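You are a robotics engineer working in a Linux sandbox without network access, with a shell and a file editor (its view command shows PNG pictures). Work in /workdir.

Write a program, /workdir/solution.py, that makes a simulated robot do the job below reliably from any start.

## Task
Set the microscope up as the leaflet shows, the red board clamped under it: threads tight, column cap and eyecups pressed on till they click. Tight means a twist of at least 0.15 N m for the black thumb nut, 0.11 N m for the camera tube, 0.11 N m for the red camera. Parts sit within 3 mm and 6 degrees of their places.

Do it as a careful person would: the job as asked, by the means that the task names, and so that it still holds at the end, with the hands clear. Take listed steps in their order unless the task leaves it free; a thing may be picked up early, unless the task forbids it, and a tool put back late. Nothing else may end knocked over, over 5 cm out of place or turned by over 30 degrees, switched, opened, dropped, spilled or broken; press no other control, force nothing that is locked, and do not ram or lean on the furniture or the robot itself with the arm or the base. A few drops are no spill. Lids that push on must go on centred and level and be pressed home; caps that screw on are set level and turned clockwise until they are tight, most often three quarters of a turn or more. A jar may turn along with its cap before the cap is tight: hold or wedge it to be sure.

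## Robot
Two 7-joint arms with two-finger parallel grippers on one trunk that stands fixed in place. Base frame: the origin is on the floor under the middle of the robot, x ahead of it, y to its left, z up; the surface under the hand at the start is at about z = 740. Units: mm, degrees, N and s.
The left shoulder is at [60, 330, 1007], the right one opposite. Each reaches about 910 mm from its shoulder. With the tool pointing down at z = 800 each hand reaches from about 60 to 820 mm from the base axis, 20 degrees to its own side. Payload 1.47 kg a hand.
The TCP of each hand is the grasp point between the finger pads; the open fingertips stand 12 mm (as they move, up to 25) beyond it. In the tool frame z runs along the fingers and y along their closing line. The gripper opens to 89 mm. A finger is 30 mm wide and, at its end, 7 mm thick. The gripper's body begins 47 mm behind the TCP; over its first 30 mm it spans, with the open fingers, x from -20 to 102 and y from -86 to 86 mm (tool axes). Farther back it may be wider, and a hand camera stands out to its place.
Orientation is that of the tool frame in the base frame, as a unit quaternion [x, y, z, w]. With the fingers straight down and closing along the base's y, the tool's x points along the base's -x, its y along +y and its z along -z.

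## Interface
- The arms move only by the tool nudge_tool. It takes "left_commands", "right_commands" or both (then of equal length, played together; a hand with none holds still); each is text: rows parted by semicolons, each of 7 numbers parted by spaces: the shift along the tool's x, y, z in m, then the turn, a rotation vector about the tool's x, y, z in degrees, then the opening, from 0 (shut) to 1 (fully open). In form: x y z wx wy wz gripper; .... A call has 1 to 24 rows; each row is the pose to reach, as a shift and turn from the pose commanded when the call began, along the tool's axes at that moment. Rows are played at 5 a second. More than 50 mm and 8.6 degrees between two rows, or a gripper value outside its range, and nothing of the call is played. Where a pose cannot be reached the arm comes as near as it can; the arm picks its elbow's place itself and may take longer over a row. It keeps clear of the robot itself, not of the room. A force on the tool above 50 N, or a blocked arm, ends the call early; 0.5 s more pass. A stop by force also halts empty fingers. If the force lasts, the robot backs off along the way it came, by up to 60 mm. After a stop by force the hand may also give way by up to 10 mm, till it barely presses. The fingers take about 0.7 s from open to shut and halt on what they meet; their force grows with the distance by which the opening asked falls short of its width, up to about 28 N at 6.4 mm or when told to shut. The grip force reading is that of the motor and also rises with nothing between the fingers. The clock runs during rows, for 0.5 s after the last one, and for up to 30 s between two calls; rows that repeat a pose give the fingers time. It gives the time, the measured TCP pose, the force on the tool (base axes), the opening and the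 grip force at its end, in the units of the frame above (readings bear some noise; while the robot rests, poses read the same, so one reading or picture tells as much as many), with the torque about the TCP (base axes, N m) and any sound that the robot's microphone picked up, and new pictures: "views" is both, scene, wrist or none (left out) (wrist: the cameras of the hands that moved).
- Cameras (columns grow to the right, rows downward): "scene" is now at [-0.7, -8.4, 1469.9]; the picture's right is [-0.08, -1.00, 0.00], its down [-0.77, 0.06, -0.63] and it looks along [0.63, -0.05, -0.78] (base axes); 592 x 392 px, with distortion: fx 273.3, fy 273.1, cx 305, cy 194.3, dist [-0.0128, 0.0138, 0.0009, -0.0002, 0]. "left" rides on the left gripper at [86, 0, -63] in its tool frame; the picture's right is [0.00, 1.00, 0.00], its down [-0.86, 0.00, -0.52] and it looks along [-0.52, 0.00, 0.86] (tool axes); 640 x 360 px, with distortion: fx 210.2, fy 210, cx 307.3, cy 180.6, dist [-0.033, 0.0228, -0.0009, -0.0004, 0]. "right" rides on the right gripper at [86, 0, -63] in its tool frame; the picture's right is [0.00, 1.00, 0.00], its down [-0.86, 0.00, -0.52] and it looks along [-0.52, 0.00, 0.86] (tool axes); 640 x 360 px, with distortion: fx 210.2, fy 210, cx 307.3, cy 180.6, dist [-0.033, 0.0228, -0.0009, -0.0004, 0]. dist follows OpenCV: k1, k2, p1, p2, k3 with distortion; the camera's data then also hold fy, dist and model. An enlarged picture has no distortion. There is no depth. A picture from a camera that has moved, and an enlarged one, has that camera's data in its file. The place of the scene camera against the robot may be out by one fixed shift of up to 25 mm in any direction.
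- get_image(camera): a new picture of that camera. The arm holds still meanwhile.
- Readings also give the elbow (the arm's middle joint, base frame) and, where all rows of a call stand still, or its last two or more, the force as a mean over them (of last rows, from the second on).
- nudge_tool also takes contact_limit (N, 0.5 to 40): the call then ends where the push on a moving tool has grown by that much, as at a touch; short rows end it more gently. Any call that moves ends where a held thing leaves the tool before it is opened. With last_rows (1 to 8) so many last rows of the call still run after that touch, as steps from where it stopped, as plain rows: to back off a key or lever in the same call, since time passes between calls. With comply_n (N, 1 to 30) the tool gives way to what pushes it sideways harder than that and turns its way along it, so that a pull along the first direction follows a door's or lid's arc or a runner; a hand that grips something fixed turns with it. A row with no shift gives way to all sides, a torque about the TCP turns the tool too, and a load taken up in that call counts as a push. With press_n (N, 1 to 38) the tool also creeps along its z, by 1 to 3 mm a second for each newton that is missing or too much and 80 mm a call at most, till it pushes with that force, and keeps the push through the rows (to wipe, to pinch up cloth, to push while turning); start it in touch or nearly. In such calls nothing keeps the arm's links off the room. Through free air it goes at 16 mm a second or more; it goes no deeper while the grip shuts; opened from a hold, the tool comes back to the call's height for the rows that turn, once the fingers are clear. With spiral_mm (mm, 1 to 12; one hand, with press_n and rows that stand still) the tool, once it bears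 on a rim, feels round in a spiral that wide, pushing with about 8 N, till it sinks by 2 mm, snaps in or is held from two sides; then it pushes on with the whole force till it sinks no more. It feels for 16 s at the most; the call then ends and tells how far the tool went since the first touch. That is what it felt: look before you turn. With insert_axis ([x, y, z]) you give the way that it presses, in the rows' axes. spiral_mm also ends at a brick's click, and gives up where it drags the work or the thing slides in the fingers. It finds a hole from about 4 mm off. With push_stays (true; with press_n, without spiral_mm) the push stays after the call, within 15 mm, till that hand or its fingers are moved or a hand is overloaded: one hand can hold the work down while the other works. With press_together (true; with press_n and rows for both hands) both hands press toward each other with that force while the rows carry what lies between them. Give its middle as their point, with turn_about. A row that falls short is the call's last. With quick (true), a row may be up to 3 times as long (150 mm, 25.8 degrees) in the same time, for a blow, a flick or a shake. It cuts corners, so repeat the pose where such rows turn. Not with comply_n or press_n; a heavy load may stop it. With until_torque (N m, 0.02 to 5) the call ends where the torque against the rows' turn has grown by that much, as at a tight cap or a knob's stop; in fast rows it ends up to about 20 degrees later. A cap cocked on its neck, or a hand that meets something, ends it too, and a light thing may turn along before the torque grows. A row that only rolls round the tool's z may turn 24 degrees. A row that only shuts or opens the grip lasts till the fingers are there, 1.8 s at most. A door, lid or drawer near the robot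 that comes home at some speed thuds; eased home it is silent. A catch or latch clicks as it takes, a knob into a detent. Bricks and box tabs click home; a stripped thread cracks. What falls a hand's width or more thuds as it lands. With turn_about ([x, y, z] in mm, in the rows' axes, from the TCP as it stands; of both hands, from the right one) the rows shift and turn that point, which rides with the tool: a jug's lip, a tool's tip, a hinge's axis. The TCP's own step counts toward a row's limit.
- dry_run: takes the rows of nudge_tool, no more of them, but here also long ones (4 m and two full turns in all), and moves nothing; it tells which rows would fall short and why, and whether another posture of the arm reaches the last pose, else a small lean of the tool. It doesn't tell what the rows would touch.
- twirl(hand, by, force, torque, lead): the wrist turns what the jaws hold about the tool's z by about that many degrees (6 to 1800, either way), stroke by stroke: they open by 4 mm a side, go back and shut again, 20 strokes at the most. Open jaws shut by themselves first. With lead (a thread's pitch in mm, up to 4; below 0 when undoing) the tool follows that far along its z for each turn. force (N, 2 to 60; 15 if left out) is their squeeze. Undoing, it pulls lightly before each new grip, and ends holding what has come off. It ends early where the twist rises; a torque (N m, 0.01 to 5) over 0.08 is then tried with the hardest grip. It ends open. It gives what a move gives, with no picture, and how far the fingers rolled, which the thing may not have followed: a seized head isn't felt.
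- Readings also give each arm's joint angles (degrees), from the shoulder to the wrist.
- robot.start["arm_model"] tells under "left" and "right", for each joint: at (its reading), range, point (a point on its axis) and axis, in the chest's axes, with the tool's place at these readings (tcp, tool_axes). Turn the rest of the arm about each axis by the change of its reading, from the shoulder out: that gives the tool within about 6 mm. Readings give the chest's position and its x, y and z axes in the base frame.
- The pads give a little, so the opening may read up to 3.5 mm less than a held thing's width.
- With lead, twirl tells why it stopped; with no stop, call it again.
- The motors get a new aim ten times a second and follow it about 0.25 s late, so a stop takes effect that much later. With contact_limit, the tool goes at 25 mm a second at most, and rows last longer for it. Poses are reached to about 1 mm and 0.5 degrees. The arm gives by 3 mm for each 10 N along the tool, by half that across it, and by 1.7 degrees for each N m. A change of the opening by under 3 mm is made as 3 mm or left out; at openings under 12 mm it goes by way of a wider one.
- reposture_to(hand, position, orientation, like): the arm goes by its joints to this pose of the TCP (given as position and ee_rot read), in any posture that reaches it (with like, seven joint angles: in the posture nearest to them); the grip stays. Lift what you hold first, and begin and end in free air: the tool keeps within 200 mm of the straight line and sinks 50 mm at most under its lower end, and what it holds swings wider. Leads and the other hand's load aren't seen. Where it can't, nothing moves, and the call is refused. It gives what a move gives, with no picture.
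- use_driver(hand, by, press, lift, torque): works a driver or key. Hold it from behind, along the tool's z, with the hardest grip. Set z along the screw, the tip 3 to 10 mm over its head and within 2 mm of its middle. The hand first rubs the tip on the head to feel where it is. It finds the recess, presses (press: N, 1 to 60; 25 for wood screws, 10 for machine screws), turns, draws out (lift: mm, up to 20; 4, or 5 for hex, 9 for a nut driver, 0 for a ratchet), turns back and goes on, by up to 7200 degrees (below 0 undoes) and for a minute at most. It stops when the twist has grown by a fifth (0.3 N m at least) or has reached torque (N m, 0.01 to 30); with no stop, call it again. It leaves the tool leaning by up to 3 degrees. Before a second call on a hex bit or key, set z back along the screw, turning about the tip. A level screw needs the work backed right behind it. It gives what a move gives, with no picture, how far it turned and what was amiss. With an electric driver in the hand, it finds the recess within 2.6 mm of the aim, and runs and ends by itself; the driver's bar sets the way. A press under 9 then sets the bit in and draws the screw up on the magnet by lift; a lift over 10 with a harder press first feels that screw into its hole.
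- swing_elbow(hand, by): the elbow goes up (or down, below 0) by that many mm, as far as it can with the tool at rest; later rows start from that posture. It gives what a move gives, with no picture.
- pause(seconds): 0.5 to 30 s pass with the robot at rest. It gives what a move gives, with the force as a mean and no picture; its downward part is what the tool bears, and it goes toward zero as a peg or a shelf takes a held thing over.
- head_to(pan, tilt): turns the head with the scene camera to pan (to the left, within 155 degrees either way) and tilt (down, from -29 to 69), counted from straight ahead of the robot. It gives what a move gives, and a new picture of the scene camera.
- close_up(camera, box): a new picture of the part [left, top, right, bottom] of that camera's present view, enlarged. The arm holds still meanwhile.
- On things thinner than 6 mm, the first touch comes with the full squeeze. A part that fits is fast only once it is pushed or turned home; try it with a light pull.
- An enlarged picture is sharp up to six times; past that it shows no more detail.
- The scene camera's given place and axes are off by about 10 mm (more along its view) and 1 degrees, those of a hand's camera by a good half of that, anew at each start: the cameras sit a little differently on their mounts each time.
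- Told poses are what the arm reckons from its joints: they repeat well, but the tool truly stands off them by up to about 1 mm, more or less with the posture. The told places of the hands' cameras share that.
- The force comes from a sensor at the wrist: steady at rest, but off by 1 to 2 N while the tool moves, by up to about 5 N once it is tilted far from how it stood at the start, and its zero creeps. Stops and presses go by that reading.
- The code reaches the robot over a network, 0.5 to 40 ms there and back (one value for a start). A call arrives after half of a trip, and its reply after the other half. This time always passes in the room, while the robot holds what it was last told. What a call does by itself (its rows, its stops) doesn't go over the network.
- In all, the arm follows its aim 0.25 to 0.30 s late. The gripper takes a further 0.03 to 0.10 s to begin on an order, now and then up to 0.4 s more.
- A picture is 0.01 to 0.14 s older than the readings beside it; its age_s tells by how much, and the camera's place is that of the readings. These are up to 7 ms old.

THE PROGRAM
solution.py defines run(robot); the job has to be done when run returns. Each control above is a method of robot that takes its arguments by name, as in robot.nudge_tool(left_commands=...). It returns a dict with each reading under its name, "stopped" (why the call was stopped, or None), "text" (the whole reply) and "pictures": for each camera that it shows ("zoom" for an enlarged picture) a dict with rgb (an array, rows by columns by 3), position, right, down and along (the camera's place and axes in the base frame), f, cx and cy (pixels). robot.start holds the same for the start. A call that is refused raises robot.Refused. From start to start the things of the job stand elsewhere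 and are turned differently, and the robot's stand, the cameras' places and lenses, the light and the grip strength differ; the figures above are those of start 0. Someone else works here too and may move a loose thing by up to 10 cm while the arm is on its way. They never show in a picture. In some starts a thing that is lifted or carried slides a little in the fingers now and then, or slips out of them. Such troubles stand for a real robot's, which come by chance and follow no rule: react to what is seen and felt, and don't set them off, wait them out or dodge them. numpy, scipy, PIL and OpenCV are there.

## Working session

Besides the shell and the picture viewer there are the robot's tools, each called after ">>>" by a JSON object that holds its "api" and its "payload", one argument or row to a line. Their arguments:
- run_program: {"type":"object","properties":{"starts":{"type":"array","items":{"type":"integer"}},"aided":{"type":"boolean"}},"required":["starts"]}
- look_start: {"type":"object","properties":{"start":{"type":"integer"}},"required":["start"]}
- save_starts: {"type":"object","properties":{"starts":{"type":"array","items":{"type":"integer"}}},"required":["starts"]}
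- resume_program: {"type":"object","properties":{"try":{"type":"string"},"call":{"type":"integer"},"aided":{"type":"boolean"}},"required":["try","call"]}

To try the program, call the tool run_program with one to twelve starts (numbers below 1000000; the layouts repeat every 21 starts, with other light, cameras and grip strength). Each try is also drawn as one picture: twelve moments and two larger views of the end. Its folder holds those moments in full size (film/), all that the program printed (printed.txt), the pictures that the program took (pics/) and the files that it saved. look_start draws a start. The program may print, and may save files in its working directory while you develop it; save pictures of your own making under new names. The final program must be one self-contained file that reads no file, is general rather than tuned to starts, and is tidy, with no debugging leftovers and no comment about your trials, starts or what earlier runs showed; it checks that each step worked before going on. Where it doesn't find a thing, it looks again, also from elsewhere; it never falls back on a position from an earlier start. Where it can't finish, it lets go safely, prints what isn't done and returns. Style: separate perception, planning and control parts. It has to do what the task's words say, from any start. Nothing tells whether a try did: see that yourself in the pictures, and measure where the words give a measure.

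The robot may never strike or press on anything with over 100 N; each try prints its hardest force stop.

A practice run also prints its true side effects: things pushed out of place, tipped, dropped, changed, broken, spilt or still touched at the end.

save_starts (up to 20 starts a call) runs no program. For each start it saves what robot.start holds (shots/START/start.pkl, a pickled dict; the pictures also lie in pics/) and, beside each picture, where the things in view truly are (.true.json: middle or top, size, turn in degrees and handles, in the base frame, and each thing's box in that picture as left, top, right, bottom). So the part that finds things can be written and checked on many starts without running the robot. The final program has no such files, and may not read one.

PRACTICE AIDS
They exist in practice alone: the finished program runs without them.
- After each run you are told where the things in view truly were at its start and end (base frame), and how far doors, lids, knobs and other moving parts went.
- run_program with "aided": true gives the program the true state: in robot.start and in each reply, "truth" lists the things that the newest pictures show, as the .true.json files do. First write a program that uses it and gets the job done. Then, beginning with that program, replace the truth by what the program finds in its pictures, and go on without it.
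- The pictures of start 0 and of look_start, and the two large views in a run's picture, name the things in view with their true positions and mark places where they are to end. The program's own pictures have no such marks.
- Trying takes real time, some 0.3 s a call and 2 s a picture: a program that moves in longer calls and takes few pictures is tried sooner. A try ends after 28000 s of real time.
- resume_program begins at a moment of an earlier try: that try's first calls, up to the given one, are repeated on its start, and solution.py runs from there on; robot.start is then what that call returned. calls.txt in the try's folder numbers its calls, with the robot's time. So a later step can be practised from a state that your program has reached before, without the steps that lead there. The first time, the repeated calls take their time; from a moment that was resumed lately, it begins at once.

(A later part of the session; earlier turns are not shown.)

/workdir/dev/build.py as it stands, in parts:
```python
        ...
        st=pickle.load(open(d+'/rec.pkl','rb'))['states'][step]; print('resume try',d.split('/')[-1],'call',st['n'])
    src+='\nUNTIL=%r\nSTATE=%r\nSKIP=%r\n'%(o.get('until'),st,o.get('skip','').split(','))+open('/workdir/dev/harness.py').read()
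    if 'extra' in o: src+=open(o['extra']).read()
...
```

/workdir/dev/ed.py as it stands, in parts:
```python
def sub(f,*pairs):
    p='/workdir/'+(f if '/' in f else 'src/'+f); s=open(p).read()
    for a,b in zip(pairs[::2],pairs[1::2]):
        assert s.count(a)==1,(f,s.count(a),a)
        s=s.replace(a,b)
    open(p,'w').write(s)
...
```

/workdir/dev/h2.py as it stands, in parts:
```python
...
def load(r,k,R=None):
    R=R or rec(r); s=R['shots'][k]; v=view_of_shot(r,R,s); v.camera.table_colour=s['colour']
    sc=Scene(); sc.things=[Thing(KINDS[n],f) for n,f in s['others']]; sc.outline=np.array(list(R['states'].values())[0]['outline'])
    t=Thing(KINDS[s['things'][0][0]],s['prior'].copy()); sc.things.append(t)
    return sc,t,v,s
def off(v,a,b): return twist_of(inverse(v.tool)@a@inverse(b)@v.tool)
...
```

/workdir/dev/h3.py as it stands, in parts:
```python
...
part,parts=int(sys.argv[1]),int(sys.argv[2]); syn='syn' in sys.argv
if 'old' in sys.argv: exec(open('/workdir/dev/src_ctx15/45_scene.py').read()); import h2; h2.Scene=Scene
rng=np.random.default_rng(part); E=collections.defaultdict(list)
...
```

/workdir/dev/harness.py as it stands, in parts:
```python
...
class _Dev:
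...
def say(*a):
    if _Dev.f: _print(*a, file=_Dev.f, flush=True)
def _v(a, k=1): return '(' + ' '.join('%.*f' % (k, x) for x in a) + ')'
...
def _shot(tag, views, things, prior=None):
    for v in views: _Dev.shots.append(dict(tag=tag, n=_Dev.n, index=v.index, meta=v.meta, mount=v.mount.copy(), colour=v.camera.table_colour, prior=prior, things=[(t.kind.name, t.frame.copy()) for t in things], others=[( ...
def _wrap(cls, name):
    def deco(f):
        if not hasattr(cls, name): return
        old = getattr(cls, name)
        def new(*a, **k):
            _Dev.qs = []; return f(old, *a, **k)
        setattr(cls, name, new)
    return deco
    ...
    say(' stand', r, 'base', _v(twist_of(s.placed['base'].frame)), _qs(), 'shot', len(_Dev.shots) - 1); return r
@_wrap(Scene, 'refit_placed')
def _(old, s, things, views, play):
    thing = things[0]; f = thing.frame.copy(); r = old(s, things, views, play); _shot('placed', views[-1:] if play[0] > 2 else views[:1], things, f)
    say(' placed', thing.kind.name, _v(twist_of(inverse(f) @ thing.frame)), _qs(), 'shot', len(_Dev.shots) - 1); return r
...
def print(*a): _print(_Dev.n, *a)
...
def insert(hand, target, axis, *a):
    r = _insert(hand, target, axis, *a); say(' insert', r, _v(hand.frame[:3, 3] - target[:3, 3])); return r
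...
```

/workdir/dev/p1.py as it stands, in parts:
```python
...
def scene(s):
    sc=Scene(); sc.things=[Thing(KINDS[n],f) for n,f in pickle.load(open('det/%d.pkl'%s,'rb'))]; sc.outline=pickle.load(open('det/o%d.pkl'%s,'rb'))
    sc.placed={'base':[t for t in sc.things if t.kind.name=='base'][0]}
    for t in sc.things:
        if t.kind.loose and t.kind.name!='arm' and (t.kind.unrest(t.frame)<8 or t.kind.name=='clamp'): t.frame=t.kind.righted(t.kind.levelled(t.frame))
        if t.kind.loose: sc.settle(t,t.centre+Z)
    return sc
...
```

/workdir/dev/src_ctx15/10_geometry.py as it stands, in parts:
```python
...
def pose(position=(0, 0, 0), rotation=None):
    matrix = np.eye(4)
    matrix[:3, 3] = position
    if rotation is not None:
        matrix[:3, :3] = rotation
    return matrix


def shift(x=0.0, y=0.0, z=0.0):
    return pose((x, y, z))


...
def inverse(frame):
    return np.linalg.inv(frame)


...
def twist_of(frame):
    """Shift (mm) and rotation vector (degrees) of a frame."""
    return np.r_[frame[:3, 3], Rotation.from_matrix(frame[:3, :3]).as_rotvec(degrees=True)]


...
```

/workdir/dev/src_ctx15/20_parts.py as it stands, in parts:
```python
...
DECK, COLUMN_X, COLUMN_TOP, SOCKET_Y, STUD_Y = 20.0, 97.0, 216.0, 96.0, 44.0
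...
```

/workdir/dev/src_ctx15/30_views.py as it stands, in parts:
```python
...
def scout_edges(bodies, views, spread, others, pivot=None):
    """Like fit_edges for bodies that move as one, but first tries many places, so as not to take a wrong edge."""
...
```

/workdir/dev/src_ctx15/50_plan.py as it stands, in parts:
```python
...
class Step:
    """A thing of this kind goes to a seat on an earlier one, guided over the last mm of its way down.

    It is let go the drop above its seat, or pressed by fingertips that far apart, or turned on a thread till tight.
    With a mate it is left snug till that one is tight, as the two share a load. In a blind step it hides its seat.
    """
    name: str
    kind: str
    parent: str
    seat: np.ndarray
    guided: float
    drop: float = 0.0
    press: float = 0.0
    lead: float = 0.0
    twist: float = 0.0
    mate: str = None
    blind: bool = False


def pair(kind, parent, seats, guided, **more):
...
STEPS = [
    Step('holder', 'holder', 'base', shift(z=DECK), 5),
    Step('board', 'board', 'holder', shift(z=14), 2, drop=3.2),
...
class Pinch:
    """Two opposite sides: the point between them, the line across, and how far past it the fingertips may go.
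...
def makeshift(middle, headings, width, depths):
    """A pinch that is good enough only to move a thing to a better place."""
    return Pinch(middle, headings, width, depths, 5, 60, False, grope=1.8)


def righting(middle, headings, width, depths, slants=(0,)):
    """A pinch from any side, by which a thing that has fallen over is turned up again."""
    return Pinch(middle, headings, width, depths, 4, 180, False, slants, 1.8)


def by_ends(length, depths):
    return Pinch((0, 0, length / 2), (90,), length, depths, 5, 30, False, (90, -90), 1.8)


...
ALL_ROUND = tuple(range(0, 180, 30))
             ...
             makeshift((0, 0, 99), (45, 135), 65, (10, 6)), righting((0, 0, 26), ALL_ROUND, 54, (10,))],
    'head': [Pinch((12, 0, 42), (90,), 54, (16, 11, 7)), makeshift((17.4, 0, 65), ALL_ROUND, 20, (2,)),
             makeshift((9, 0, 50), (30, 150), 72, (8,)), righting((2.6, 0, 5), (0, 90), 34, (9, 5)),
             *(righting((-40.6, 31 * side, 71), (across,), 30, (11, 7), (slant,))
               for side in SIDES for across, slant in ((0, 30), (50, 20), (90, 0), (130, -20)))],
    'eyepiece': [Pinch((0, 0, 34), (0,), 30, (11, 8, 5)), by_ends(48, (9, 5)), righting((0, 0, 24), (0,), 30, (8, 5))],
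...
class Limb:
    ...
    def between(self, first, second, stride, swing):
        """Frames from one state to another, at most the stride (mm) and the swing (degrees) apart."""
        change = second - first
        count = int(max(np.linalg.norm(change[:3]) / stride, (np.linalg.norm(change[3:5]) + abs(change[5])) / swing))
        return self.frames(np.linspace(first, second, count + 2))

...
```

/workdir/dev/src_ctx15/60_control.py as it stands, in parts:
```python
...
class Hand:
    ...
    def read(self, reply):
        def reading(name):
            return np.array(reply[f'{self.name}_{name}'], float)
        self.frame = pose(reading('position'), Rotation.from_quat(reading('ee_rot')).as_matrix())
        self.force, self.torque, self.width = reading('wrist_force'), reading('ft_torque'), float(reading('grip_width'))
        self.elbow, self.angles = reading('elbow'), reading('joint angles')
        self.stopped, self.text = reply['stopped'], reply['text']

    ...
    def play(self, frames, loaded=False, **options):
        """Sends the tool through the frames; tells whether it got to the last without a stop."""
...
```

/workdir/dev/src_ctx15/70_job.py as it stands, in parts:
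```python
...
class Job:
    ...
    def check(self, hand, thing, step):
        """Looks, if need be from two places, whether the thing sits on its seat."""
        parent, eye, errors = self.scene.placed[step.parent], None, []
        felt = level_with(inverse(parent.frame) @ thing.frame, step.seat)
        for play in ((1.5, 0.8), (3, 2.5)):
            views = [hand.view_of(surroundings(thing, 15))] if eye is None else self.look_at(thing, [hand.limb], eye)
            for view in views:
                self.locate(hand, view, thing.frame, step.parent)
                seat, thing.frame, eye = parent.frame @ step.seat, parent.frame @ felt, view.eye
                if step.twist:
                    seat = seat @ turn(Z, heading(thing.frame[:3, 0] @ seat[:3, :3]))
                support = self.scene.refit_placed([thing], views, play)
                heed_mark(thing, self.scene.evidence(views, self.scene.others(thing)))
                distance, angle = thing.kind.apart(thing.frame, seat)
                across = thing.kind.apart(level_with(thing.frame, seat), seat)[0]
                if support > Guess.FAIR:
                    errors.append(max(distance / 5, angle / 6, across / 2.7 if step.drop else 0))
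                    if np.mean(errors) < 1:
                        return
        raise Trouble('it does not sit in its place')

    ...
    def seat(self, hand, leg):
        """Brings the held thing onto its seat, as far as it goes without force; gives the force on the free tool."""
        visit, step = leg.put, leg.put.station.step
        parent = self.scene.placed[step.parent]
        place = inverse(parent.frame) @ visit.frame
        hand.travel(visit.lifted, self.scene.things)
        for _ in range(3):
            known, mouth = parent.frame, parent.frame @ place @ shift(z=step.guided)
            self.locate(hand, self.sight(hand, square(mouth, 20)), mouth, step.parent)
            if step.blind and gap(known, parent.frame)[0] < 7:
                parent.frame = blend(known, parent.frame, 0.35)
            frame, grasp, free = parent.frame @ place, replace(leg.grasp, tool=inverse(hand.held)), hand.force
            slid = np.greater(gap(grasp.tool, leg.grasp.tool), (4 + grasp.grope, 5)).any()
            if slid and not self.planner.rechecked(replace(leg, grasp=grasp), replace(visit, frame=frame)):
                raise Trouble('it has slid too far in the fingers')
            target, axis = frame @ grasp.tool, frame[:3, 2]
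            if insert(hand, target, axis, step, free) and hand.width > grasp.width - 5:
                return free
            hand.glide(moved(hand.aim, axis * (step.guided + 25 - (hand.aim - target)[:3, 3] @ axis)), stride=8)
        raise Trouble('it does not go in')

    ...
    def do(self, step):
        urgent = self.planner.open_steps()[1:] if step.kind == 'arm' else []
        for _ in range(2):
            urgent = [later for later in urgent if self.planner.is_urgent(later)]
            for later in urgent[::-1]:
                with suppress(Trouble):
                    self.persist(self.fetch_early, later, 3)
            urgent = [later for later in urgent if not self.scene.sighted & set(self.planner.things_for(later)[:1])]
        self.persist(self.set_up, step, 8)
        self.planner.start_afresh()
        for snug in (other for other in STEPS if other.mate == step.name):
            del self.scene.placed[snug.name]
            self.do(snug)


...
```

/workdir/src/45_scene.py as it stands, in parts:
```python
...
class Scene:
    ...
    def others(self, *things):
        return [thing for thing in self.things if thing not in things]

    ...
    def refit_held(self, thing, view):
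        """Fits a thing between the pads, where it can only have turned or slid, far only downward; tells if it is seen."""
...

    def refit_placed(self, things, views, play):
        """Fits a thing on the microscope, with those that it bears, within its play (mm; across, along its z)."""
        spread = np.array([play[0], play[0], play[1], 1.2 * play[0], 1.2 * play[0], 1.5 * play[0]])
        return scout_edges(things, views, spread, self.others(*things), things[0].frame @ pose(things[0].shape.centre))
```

```bash
cd /workdir; grep -l "head left w30" runs/0[23]*/log.txt; for r in $(grep -l "head left w30" runs/02*/log.txt); do grep -A22 "head left w30" $r | grep "plan\|held\|lower\|refit\|TROUBLE" | cut -c1-170; done; for r in runs/*start{0,21,42}; do [ -f $r/log.txt ] && echo $r && grep " plan .* head " $r/log.txt | cut -c1-150; done 2>/dev/null | tail -12
```

```text
runs/025_start14/log.txt
runs/025_start6/log.txt
runs/025_start9/log.txt
runs/031_start57/log.txt
runs/031_start63/log.txt
 plan 6.5s head left w30 g44/5.7 (555,349,778 l46 r80 o44)>(525,508,740 l44 r235 o44)
 refit head True (547.6 305.5 782.2) tilt 89.9 d (0.5 0.4 -0.4) a0.5 q(0.34 0.40 0.41 0.33 0.39 0.29 0.29 0.33 0.51) shot 165
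 refit head True (542.5 298.4 787.0) tilt 90.7 d (-5.1 -7.1 4.8) a3.7 q(0.32 0.34 0.33 0.32 0.31 0.37 0.14 0.09 0.29) shot 166
 held False (0.0 -0.0 -0.0 -0.0 -0.0 -0.0) q(0.07 0.14 0.07 0.12 0.12 0.16 0.17 0.16) shot 167
 lower left 12.7
 plan 12.5s head left w30 g133/7.8 (449,427,814 l28 r126 o37)>(666,184,779 l43 r262 o44)
 refit head True (461.0 406.6 775.1) tilt 161.8 d (-0.0 -0.5 -0.0) a0.0 q(0.48 0.35 0.19 0.16 0.34 0.35 0.35 0.19 0.42) shot 464
 refit head True (461.2 406.3 775.1) tilt 161.8 d (0.1 -0.3 0.0) a0.1 q(0.49 0.34 0.34 0.11 0.34 0.35 0.34 0.35 0.51) shot 465
 held True (-0.8 -0.1 -0.1 -0.0 0.2 -0.1) q(0.50) shot 466
 lower left -0.0
 refit head True (688.8 223.4 789.1) tilt 90.0 d (0.0 0.6 -0.0) a1.2 q(0.31 0.32 0.37 0.18 0.37 0.39 0.12 0.32 0.34) shot 467
 plan 5.3s head left w30 g52/6.0 (665,185,779 l43 r195 o44)>(490,379,753 l19 r221 o44)
 refit head True (688.3 222.9 789.1) tilt 90.0 d (-0.5 -0.5 0.0) a0.9 q(0.51 0.50) shot 468
 refit head True (688.1 223.6 789.1) tilt 90.0 d (-0.2 0.7 -0.0) a0.2 q(0.44 0.44 0.42 0.44 0.43 0.45 0.43 0.44 0.51) shot 469
 held True (-0.2 -0.3 1.0 0.4 1.7 -0.5) q(0.53) shot 470
 lower left -0.9
 refit head True (490.1 402.5 792.2) tilt 43.7 d (0.1 -0.7 -0.0) a0.5 q(0.33 0.40 0.40 0.40 0.41 0.41 0.40 0.40 0.36) shot 471
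 plan 15.0s head left w30 g133/7.8 (588,469,814 l28 r236 o44)>(715,253,779 l43 r286 o44)
 refit head True (590.7 492.2 775.1) tilt 161.8 d (2.0 0.1 0.0) a0.0 q(0.50 0.28 0.49 0.50 0.50 0.08 0.15 0.27 0.41) shot 223
 refit head True (590.2 492.0 774.9) tilt 161.8 d (-0.5 -0.2 -0.2) a0.1 q(0.46 0.46 0.46 0.46 0.28 0.09 0.20 0.47 0.47) shot 224
 held False (0.0 0.0 -0.0 -0.0 -0.0 -0.0) q(0.08 0.10 0.08 0.08 0.08 0.10 0.11 0.10) shot 225
 lower left 18.3
 refit head False (715.0 297.5 789.1) tilt 90.0 d (0.0 0.0 0.0) a0.0 q(0.08 0.09 0.10 0.10 0.09 0.10 0.06 0.06 0.08) shot 226
runs/020_start0
 plan 11.7s head left w54 g22/1.2 (457,167,749 l40 r180 o68)>(596,-87,949 l22 r44 o61)
 plan 10.3s head left w54 g22/1.2 (457,167,749 l40 r180 o68)>(597,-89,949 l22 r44 o61)
runs/024_start0
 plan 34.5s head right w20 g0/5.0 (481,158,749 l34 r26 o34)>(450,-183,740 l0 r230 o34)
 plan 3.4s head right w54 g7/0.3 (455,-216,749 l26 r188 o68)>(598,-90,949 l7 r22 o61)
 plan 3.8s head right w54 g0/1.6 (461,-213,747 l32 r188 o61)>(598,-90,949 l0 r23 o61)
 plan 11.8s head right w54 g14/0.6 (462,-213,750 l21 r189 o68)>(473,50,740 l14 r228 o68)
 plan 1.1s head right w54 g0/0.0 (473,50,740 l0 r223 o68)>(598,-90,949 l0 r23 o61)
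runs/025_start0
runs/029_start42
 plan 1.9s head right w54 g0/0.6 (481,159,749 l34 r144 o68)>(599,-90,948 l1 r203 o61)
```

```bash
cd /workdir/dev; export OMP_NUM_THREADS=1 OPENBLAS_NUM_THREADS=1; cat > /tmp/e1.py <<'E'
from ed import *
sub('50_plan.py','''def by_ends(length, depths):''','''def last_resort(pinch):
    """A pinch in which a heavy thing is apt to swing."""
    return replace(pinch, cost=pinch.cost + 6)


def by_ends(length, depths):''',
'''    'head': [Pinch((12, 0, 42), (90,), 54, (16, 11, 7)), makeshift((17.4, 0, 65), ALL_ROUND, 20, (2,)),''',
'''    'head': [Pinch((12, 0, 42), (90,), 54, (16, 11, 7)), last_resort(makeshift((17.4, 0, 65), ALL_ROUND, 20, (2,))),''',
'''*(righting((-40.6, 31 * side, 71), (across,), 30, (11, 7), (slant,))
''','''*(last_resort(righting((-40.6, 31 * side, 71), (across,), 30, (11, 7), (slant,)))
''',
'''    With a mate it is left snug till that one is tight, as the two share a load. In a blind step it hides its seat.
''','''    With a mate it is left snug till that one is tight, as the two share a load. In a blind step it hides its seat.
    If it is seen to lean by more than the given angle, it rides on something.
''',
'''    blind: bool = False
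''','''    blind: bool = False
    lean: float = 6.0
''',
"Step('holder', 'holder', 'base', shift(z=DECK), 5),","Step('holder', 'holder', 'base', shift(z=DECK), 5, lean=1.5),")
sub('70_job.py','''            target, axis = frame @ grasp.tool, frame[:3, 2]
            if insert(hand, target, axis, step, free) and hand.width > grasp.width - 5:''','''            target, axis, width = frame @ grasp.tool, frame[:3, 2], hand.width
            if insert(hand, target, axis, step, free) and hand.width > width - 5:''',
'''        for play in ((1.5, 0.8), (3, 2.5)):
''','''        for _ in range(2):
''',
'''                support = self.scene.refit_placed([thing], views, play)
''','''                support = self.scene.refit_seated(thing, views)
''',
"angle / 6, across","angle / step.lean, across")
between('45_scene.py','    def refit_placed(','','''    def refit_placed(self, things, views, play):
        """Fits a thing on the microscope, with those that it bears, within its play (mm; across, along its z)."""
        spread = np.array([play[0], play[0], play[1], 1.2 * play[0], 1.2 * play[0], 1.5 * play[0]])
        return scout_edges(things, views, spread, self.others(*things), things[0].frame @ pose(things[0].shape.centre))

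    def refit_seated(self, thing, views):
        """Fits a thing that has just been let go, which may have missed its seat; gives the share of its edges seen."""
        expected, best, frame = thing.frame, 0.0, thing.frame
        for plays in ([(1.5, 0.8)], [(3, 2), (1.5, 0.8)], [(4.5, 2.5), (1.5, 0.8)]):
            thing.frame = expected
            support = [self.refit_placed([thing], views, play) for play in plays][-1]
            if support > 1.2 * best:
                best, frame = support, thing.frame
        thing.frame = frame
        return best
''')
E
PYTHONPATH=. python3 /tmp/e1.py; sed -i 's/views\[-1:\] if play\[0\] > 2 else views\[:1\]/views[:1]/' harness.py; python3 - <<'E'
s=open('/workdir/dev/harness.py').read()
a='''@_wrap(Scene, 'refit_placed')
def _(old, s, things, views, play):
'''
s=s.replace(a,'''@_wrap(Scene, 'refit_seated')
def _(old, s, thing, views):
    f = thing.frame.copy(); _Dev.seated = []; r = old(s, thing, views); _shot('placed', views[:1], [thing], f); q, _Dev.seated = _Dev.seated, None
    say(' placed', thing.kind.name, _v(twist_of(inverse(f) @ thing.frame)), 'q' + _v(q, 2), 'shot', len(_Dev.shots) - 1); return r
_Dev.seated = None
'''+a+'''    if _Dev.seated is not None:
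        _Dev.seated.append(old(s, things, views, play)); return _Dev.seated[-1]
''')
open('/workdir/dev/harness.py','w').write(s)
E
python3 build.py dev; (timeout 560 python3 p1.py 0 6 > /tmp/pa.txt 2>&1 &) ; timeout 560 python3 p1.py 15 9 19 > /tmp/pb.txt 2>&1; sleep 30; cat /tmp/pa.txt /tmp/pb.txt | cut -c1-220; W=170 ./lc.sh 031_start57 "== head" "== left eyepiece" | grep "plan\|held\|lower\|refit"
```

```text
0 [602. -91.] [6, 6, 5, 5, 6, 6] 123s 
   left nut: nut r g34/1.9 (813,-67 l35 r126 o31)>(440,50 l34 r74 o38) | nut r g0/0.3 (440,50 l0 r120 o38)>(601,-47 l0 r102 o31) [inf, 13.7, 0.8] 12s
   EARLY left lamp lamp r g14/0.6 (769,-244 l15 r203 o38)>(487,269 l14 r174 o38) [10.2] 5s
   EARLY tube None [inf] 15s
   EARLY tube None [inf] 15s
   arm: arm l g49/2.3 (718,372 l44 r273 o66)>(698,-91 l49 r109 o59) [9.3] 1s
   head: head r g0/1.1 (481,158 l34 r144 o68)>(598,-91 l0 r203 o61) [14.4, 17.9] 22s
   tube: tube r g105/3.5 (776,-354 l15 r23 o43)>(455,-107 l15 r95 o43) | tube r g42/4.0 (455,-107 l47 r63 o43)>(465,0 l42 r73 o43) | tube r g7/0.3 (465,0 l8 r205 o43)>(615,-91 l8 r156 o36) [inf, 23.0, 17.4, 13.5, 1.0] 9s
6 [601. -39.] [6, 6, 5, 5, 6, 6] 47s 
   EARLY left lamp lamp l g42/7.5 (805,-19 l42 r135 o47)>(687,169 l42 r103 o47) [20.3] 7s
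   EARLY tube tube r g89/4.0 (784,-332 l14 r110 o43)>(422,-115 l0 r238 o43) [25.5] 2s
   tube: tube r g42/4.4 (422,-115 l47 r40 o43)>(465,0 l42 r104 o43) | tube r g14/1.1 (465,0 l15 r240 o43)>(615,-39 l14 r143 o36) [21.8, 18.5, 1.6] 9s
15 [602. -40.] [6, 6, 5, 5, 6, 6] 57s 
   sleeve: sleeve l g50/9.3 (884,7 l50 r-7 o61)>(465,350 l50 r252 o61) | sleeve l g42/1.7 (465,350 l42 r244 o52)>(699,-40 l41 r38 o45) [inf, 31.0, 4.2] 8s
   EARLY right lamp lamp r g7/1.4 (785,-342 l8 r185 o38)>(662,-244 l7 r64 o38) [11.0] 5s
   EARLY left lamp lamp r g7/0.3 (662,-244 l7 r71 o38)>(484,-125 l7 r27 o38) [9.1] 5s
   EARLY tube tube r g59/3.4 (668,-541 l30 r48 o43)>(665,-250 l59 r215 o43) [20.9] 3s
9 [602.  61.] [6, 6, 5, 5, 6, 6] 54s 
   EARLY right lamp lamp r g7/1.4 (768,-111 l8 r155 o38)>(462,5 l7 r94 o38) [11.3] 6s
   EARLY left lamp lamp r g7/0.3 (462,5 l7 r103 o38)>(459,100 l7 r49 o38) [7.9] 5s
   EARLY tube tube r g49/4.7 (687,-401 l42 r-16 o36)>(465,0 l49 r76 o43) [21.0] 2s
   EARLY head head l g14/0.6 (761,261 l15 r247 o68)>(575,483 l14 r126 o68) [8.8] 3s
   zoom: zoom l g34/6.7 (867,114 l35 r178 o79)>(740,274 l34 r241 o79) | zoom l g7/0.3 (740,274 l7 r184 o60)>(602,60 l7 r113 o53) [24.1, 16.3, 0.5] 5s
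   right lamp: lamp r g42/7.0 (830,-44 l42 r0 o47)>(484,-472 l42 r221 o47) | lamp r g7/1.0 (484,-472 l7 r12 o38)>(602,-35 l8 r295 o31) [inf, 23.4, 2.9] 11s
19 [602. -41.] [6, 6, 5, 5, 6, 6] 49s 
   EARLY left lamp lamp r g21/1.2 (804,-149 l22 r154 o38)>(465,294 l21 r142 o38) [17.2] 11s
   EARLY tube tube r g89/5.3 (818,-293 l22 r10 o55)>(665,-230 l7 r187 o55) [27.0] 2s
   tube: tube r g42/4.4 (665,-230 l47 r78 o43)>(465,-125 l42 r80 o43) | tube r g14/1.1 (465,-125 l14 r244 o43)>(616,-41 l15 r127 o36) [18.6, 17.6, 1.6] 5s
 plan 1.6s head left w54 g27/2.0 (466,218,750 l43 r45 o68)>(598,-39,948 l28 r219 o61)
 refit head True (448.1 239.6 786.3) tilt 35.4 d (-0.5 0.7 -0.1) a2.1 q(0.49 0.53 0.42 0.55 0.55 0.52 0.55 0.52 0.42) s110
 plan 3.9s head left w30 g24/4.9 (467,220,749 l10 r107 o44)>(731,200,740 l24 r216 o44)
 refit head True (449.3 239.4 786.2) tilt 34.7 d (1.2 -0.2 -0.1) a1.0 q(0.46 0.44 0.43 0.44 0.45 0.46 0.32 0.44 0.37) s111
 refit head True (449.2 238.8 786.3) tilt 34.8 d (-0.1 -0.7 0.0) a0.6 q(0.44 0.43 0.43 0.42 0.33 0.44 0.39 0.42 0.35) s112
 held True (-0.0 -0.1 2.4 0.6 -1.4 -0.3) q(0.51) s113
 lower left 0.4
 plan 0.4s head left w54 g14/0.6 (731,200,740 l14 r191 o68)>(598,-39,948 l15 r216 o61)
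 refit head True (722.6 201.4 784.2) tilt 0.0 d (0.8 1.4 0.0) a0.2 q(0.52 0.51) s114
 refit head True (722.2 201.3 784.2) tilt 0.0 d (-0.4 -0.1 0.0) a0.0 q(0.48 0.48 0.48 0.48 0.48 0.09 0.48 0.48 0.45) s115
 held True (0.0 0.3 -0.5 0.0 -0.5 -0.1) q(0.62) s116
 lower left 16.7
```

```bash
cd /workdir/dev; export OMP_NUM_THREADS=1 OPENBLAS_NUM_THREADS=1; cat > /tmp/a6.py <<'E'
import sys; sys.path.insert(0,'/workdir/dev')
from h2 import *
sc,t,v,s=load('031_start53',19); p=t.frame.copy(); t0=time.time(); print(sc.refit_seated(t,[v]),twist_of(inverse(p)@t.frame).round(1),time.time()-t0)
sc,t,v,s=load('031_start53',14); p=t.frame.copy(); t0=time.time(); print(sc.refit_held(t,v),off(v,t.frame,p).round(1),time.time()-t0)
E
python3 /tmp/a6.py
```

```text
0.77208640368469 [ 0.2  5.1  1.9  1.7  0.2 -0.1] 0.5729553699493408
True [-2.9 -0.2  8.4  0.1 -1.7  0. ] 1.2491917610168457
```

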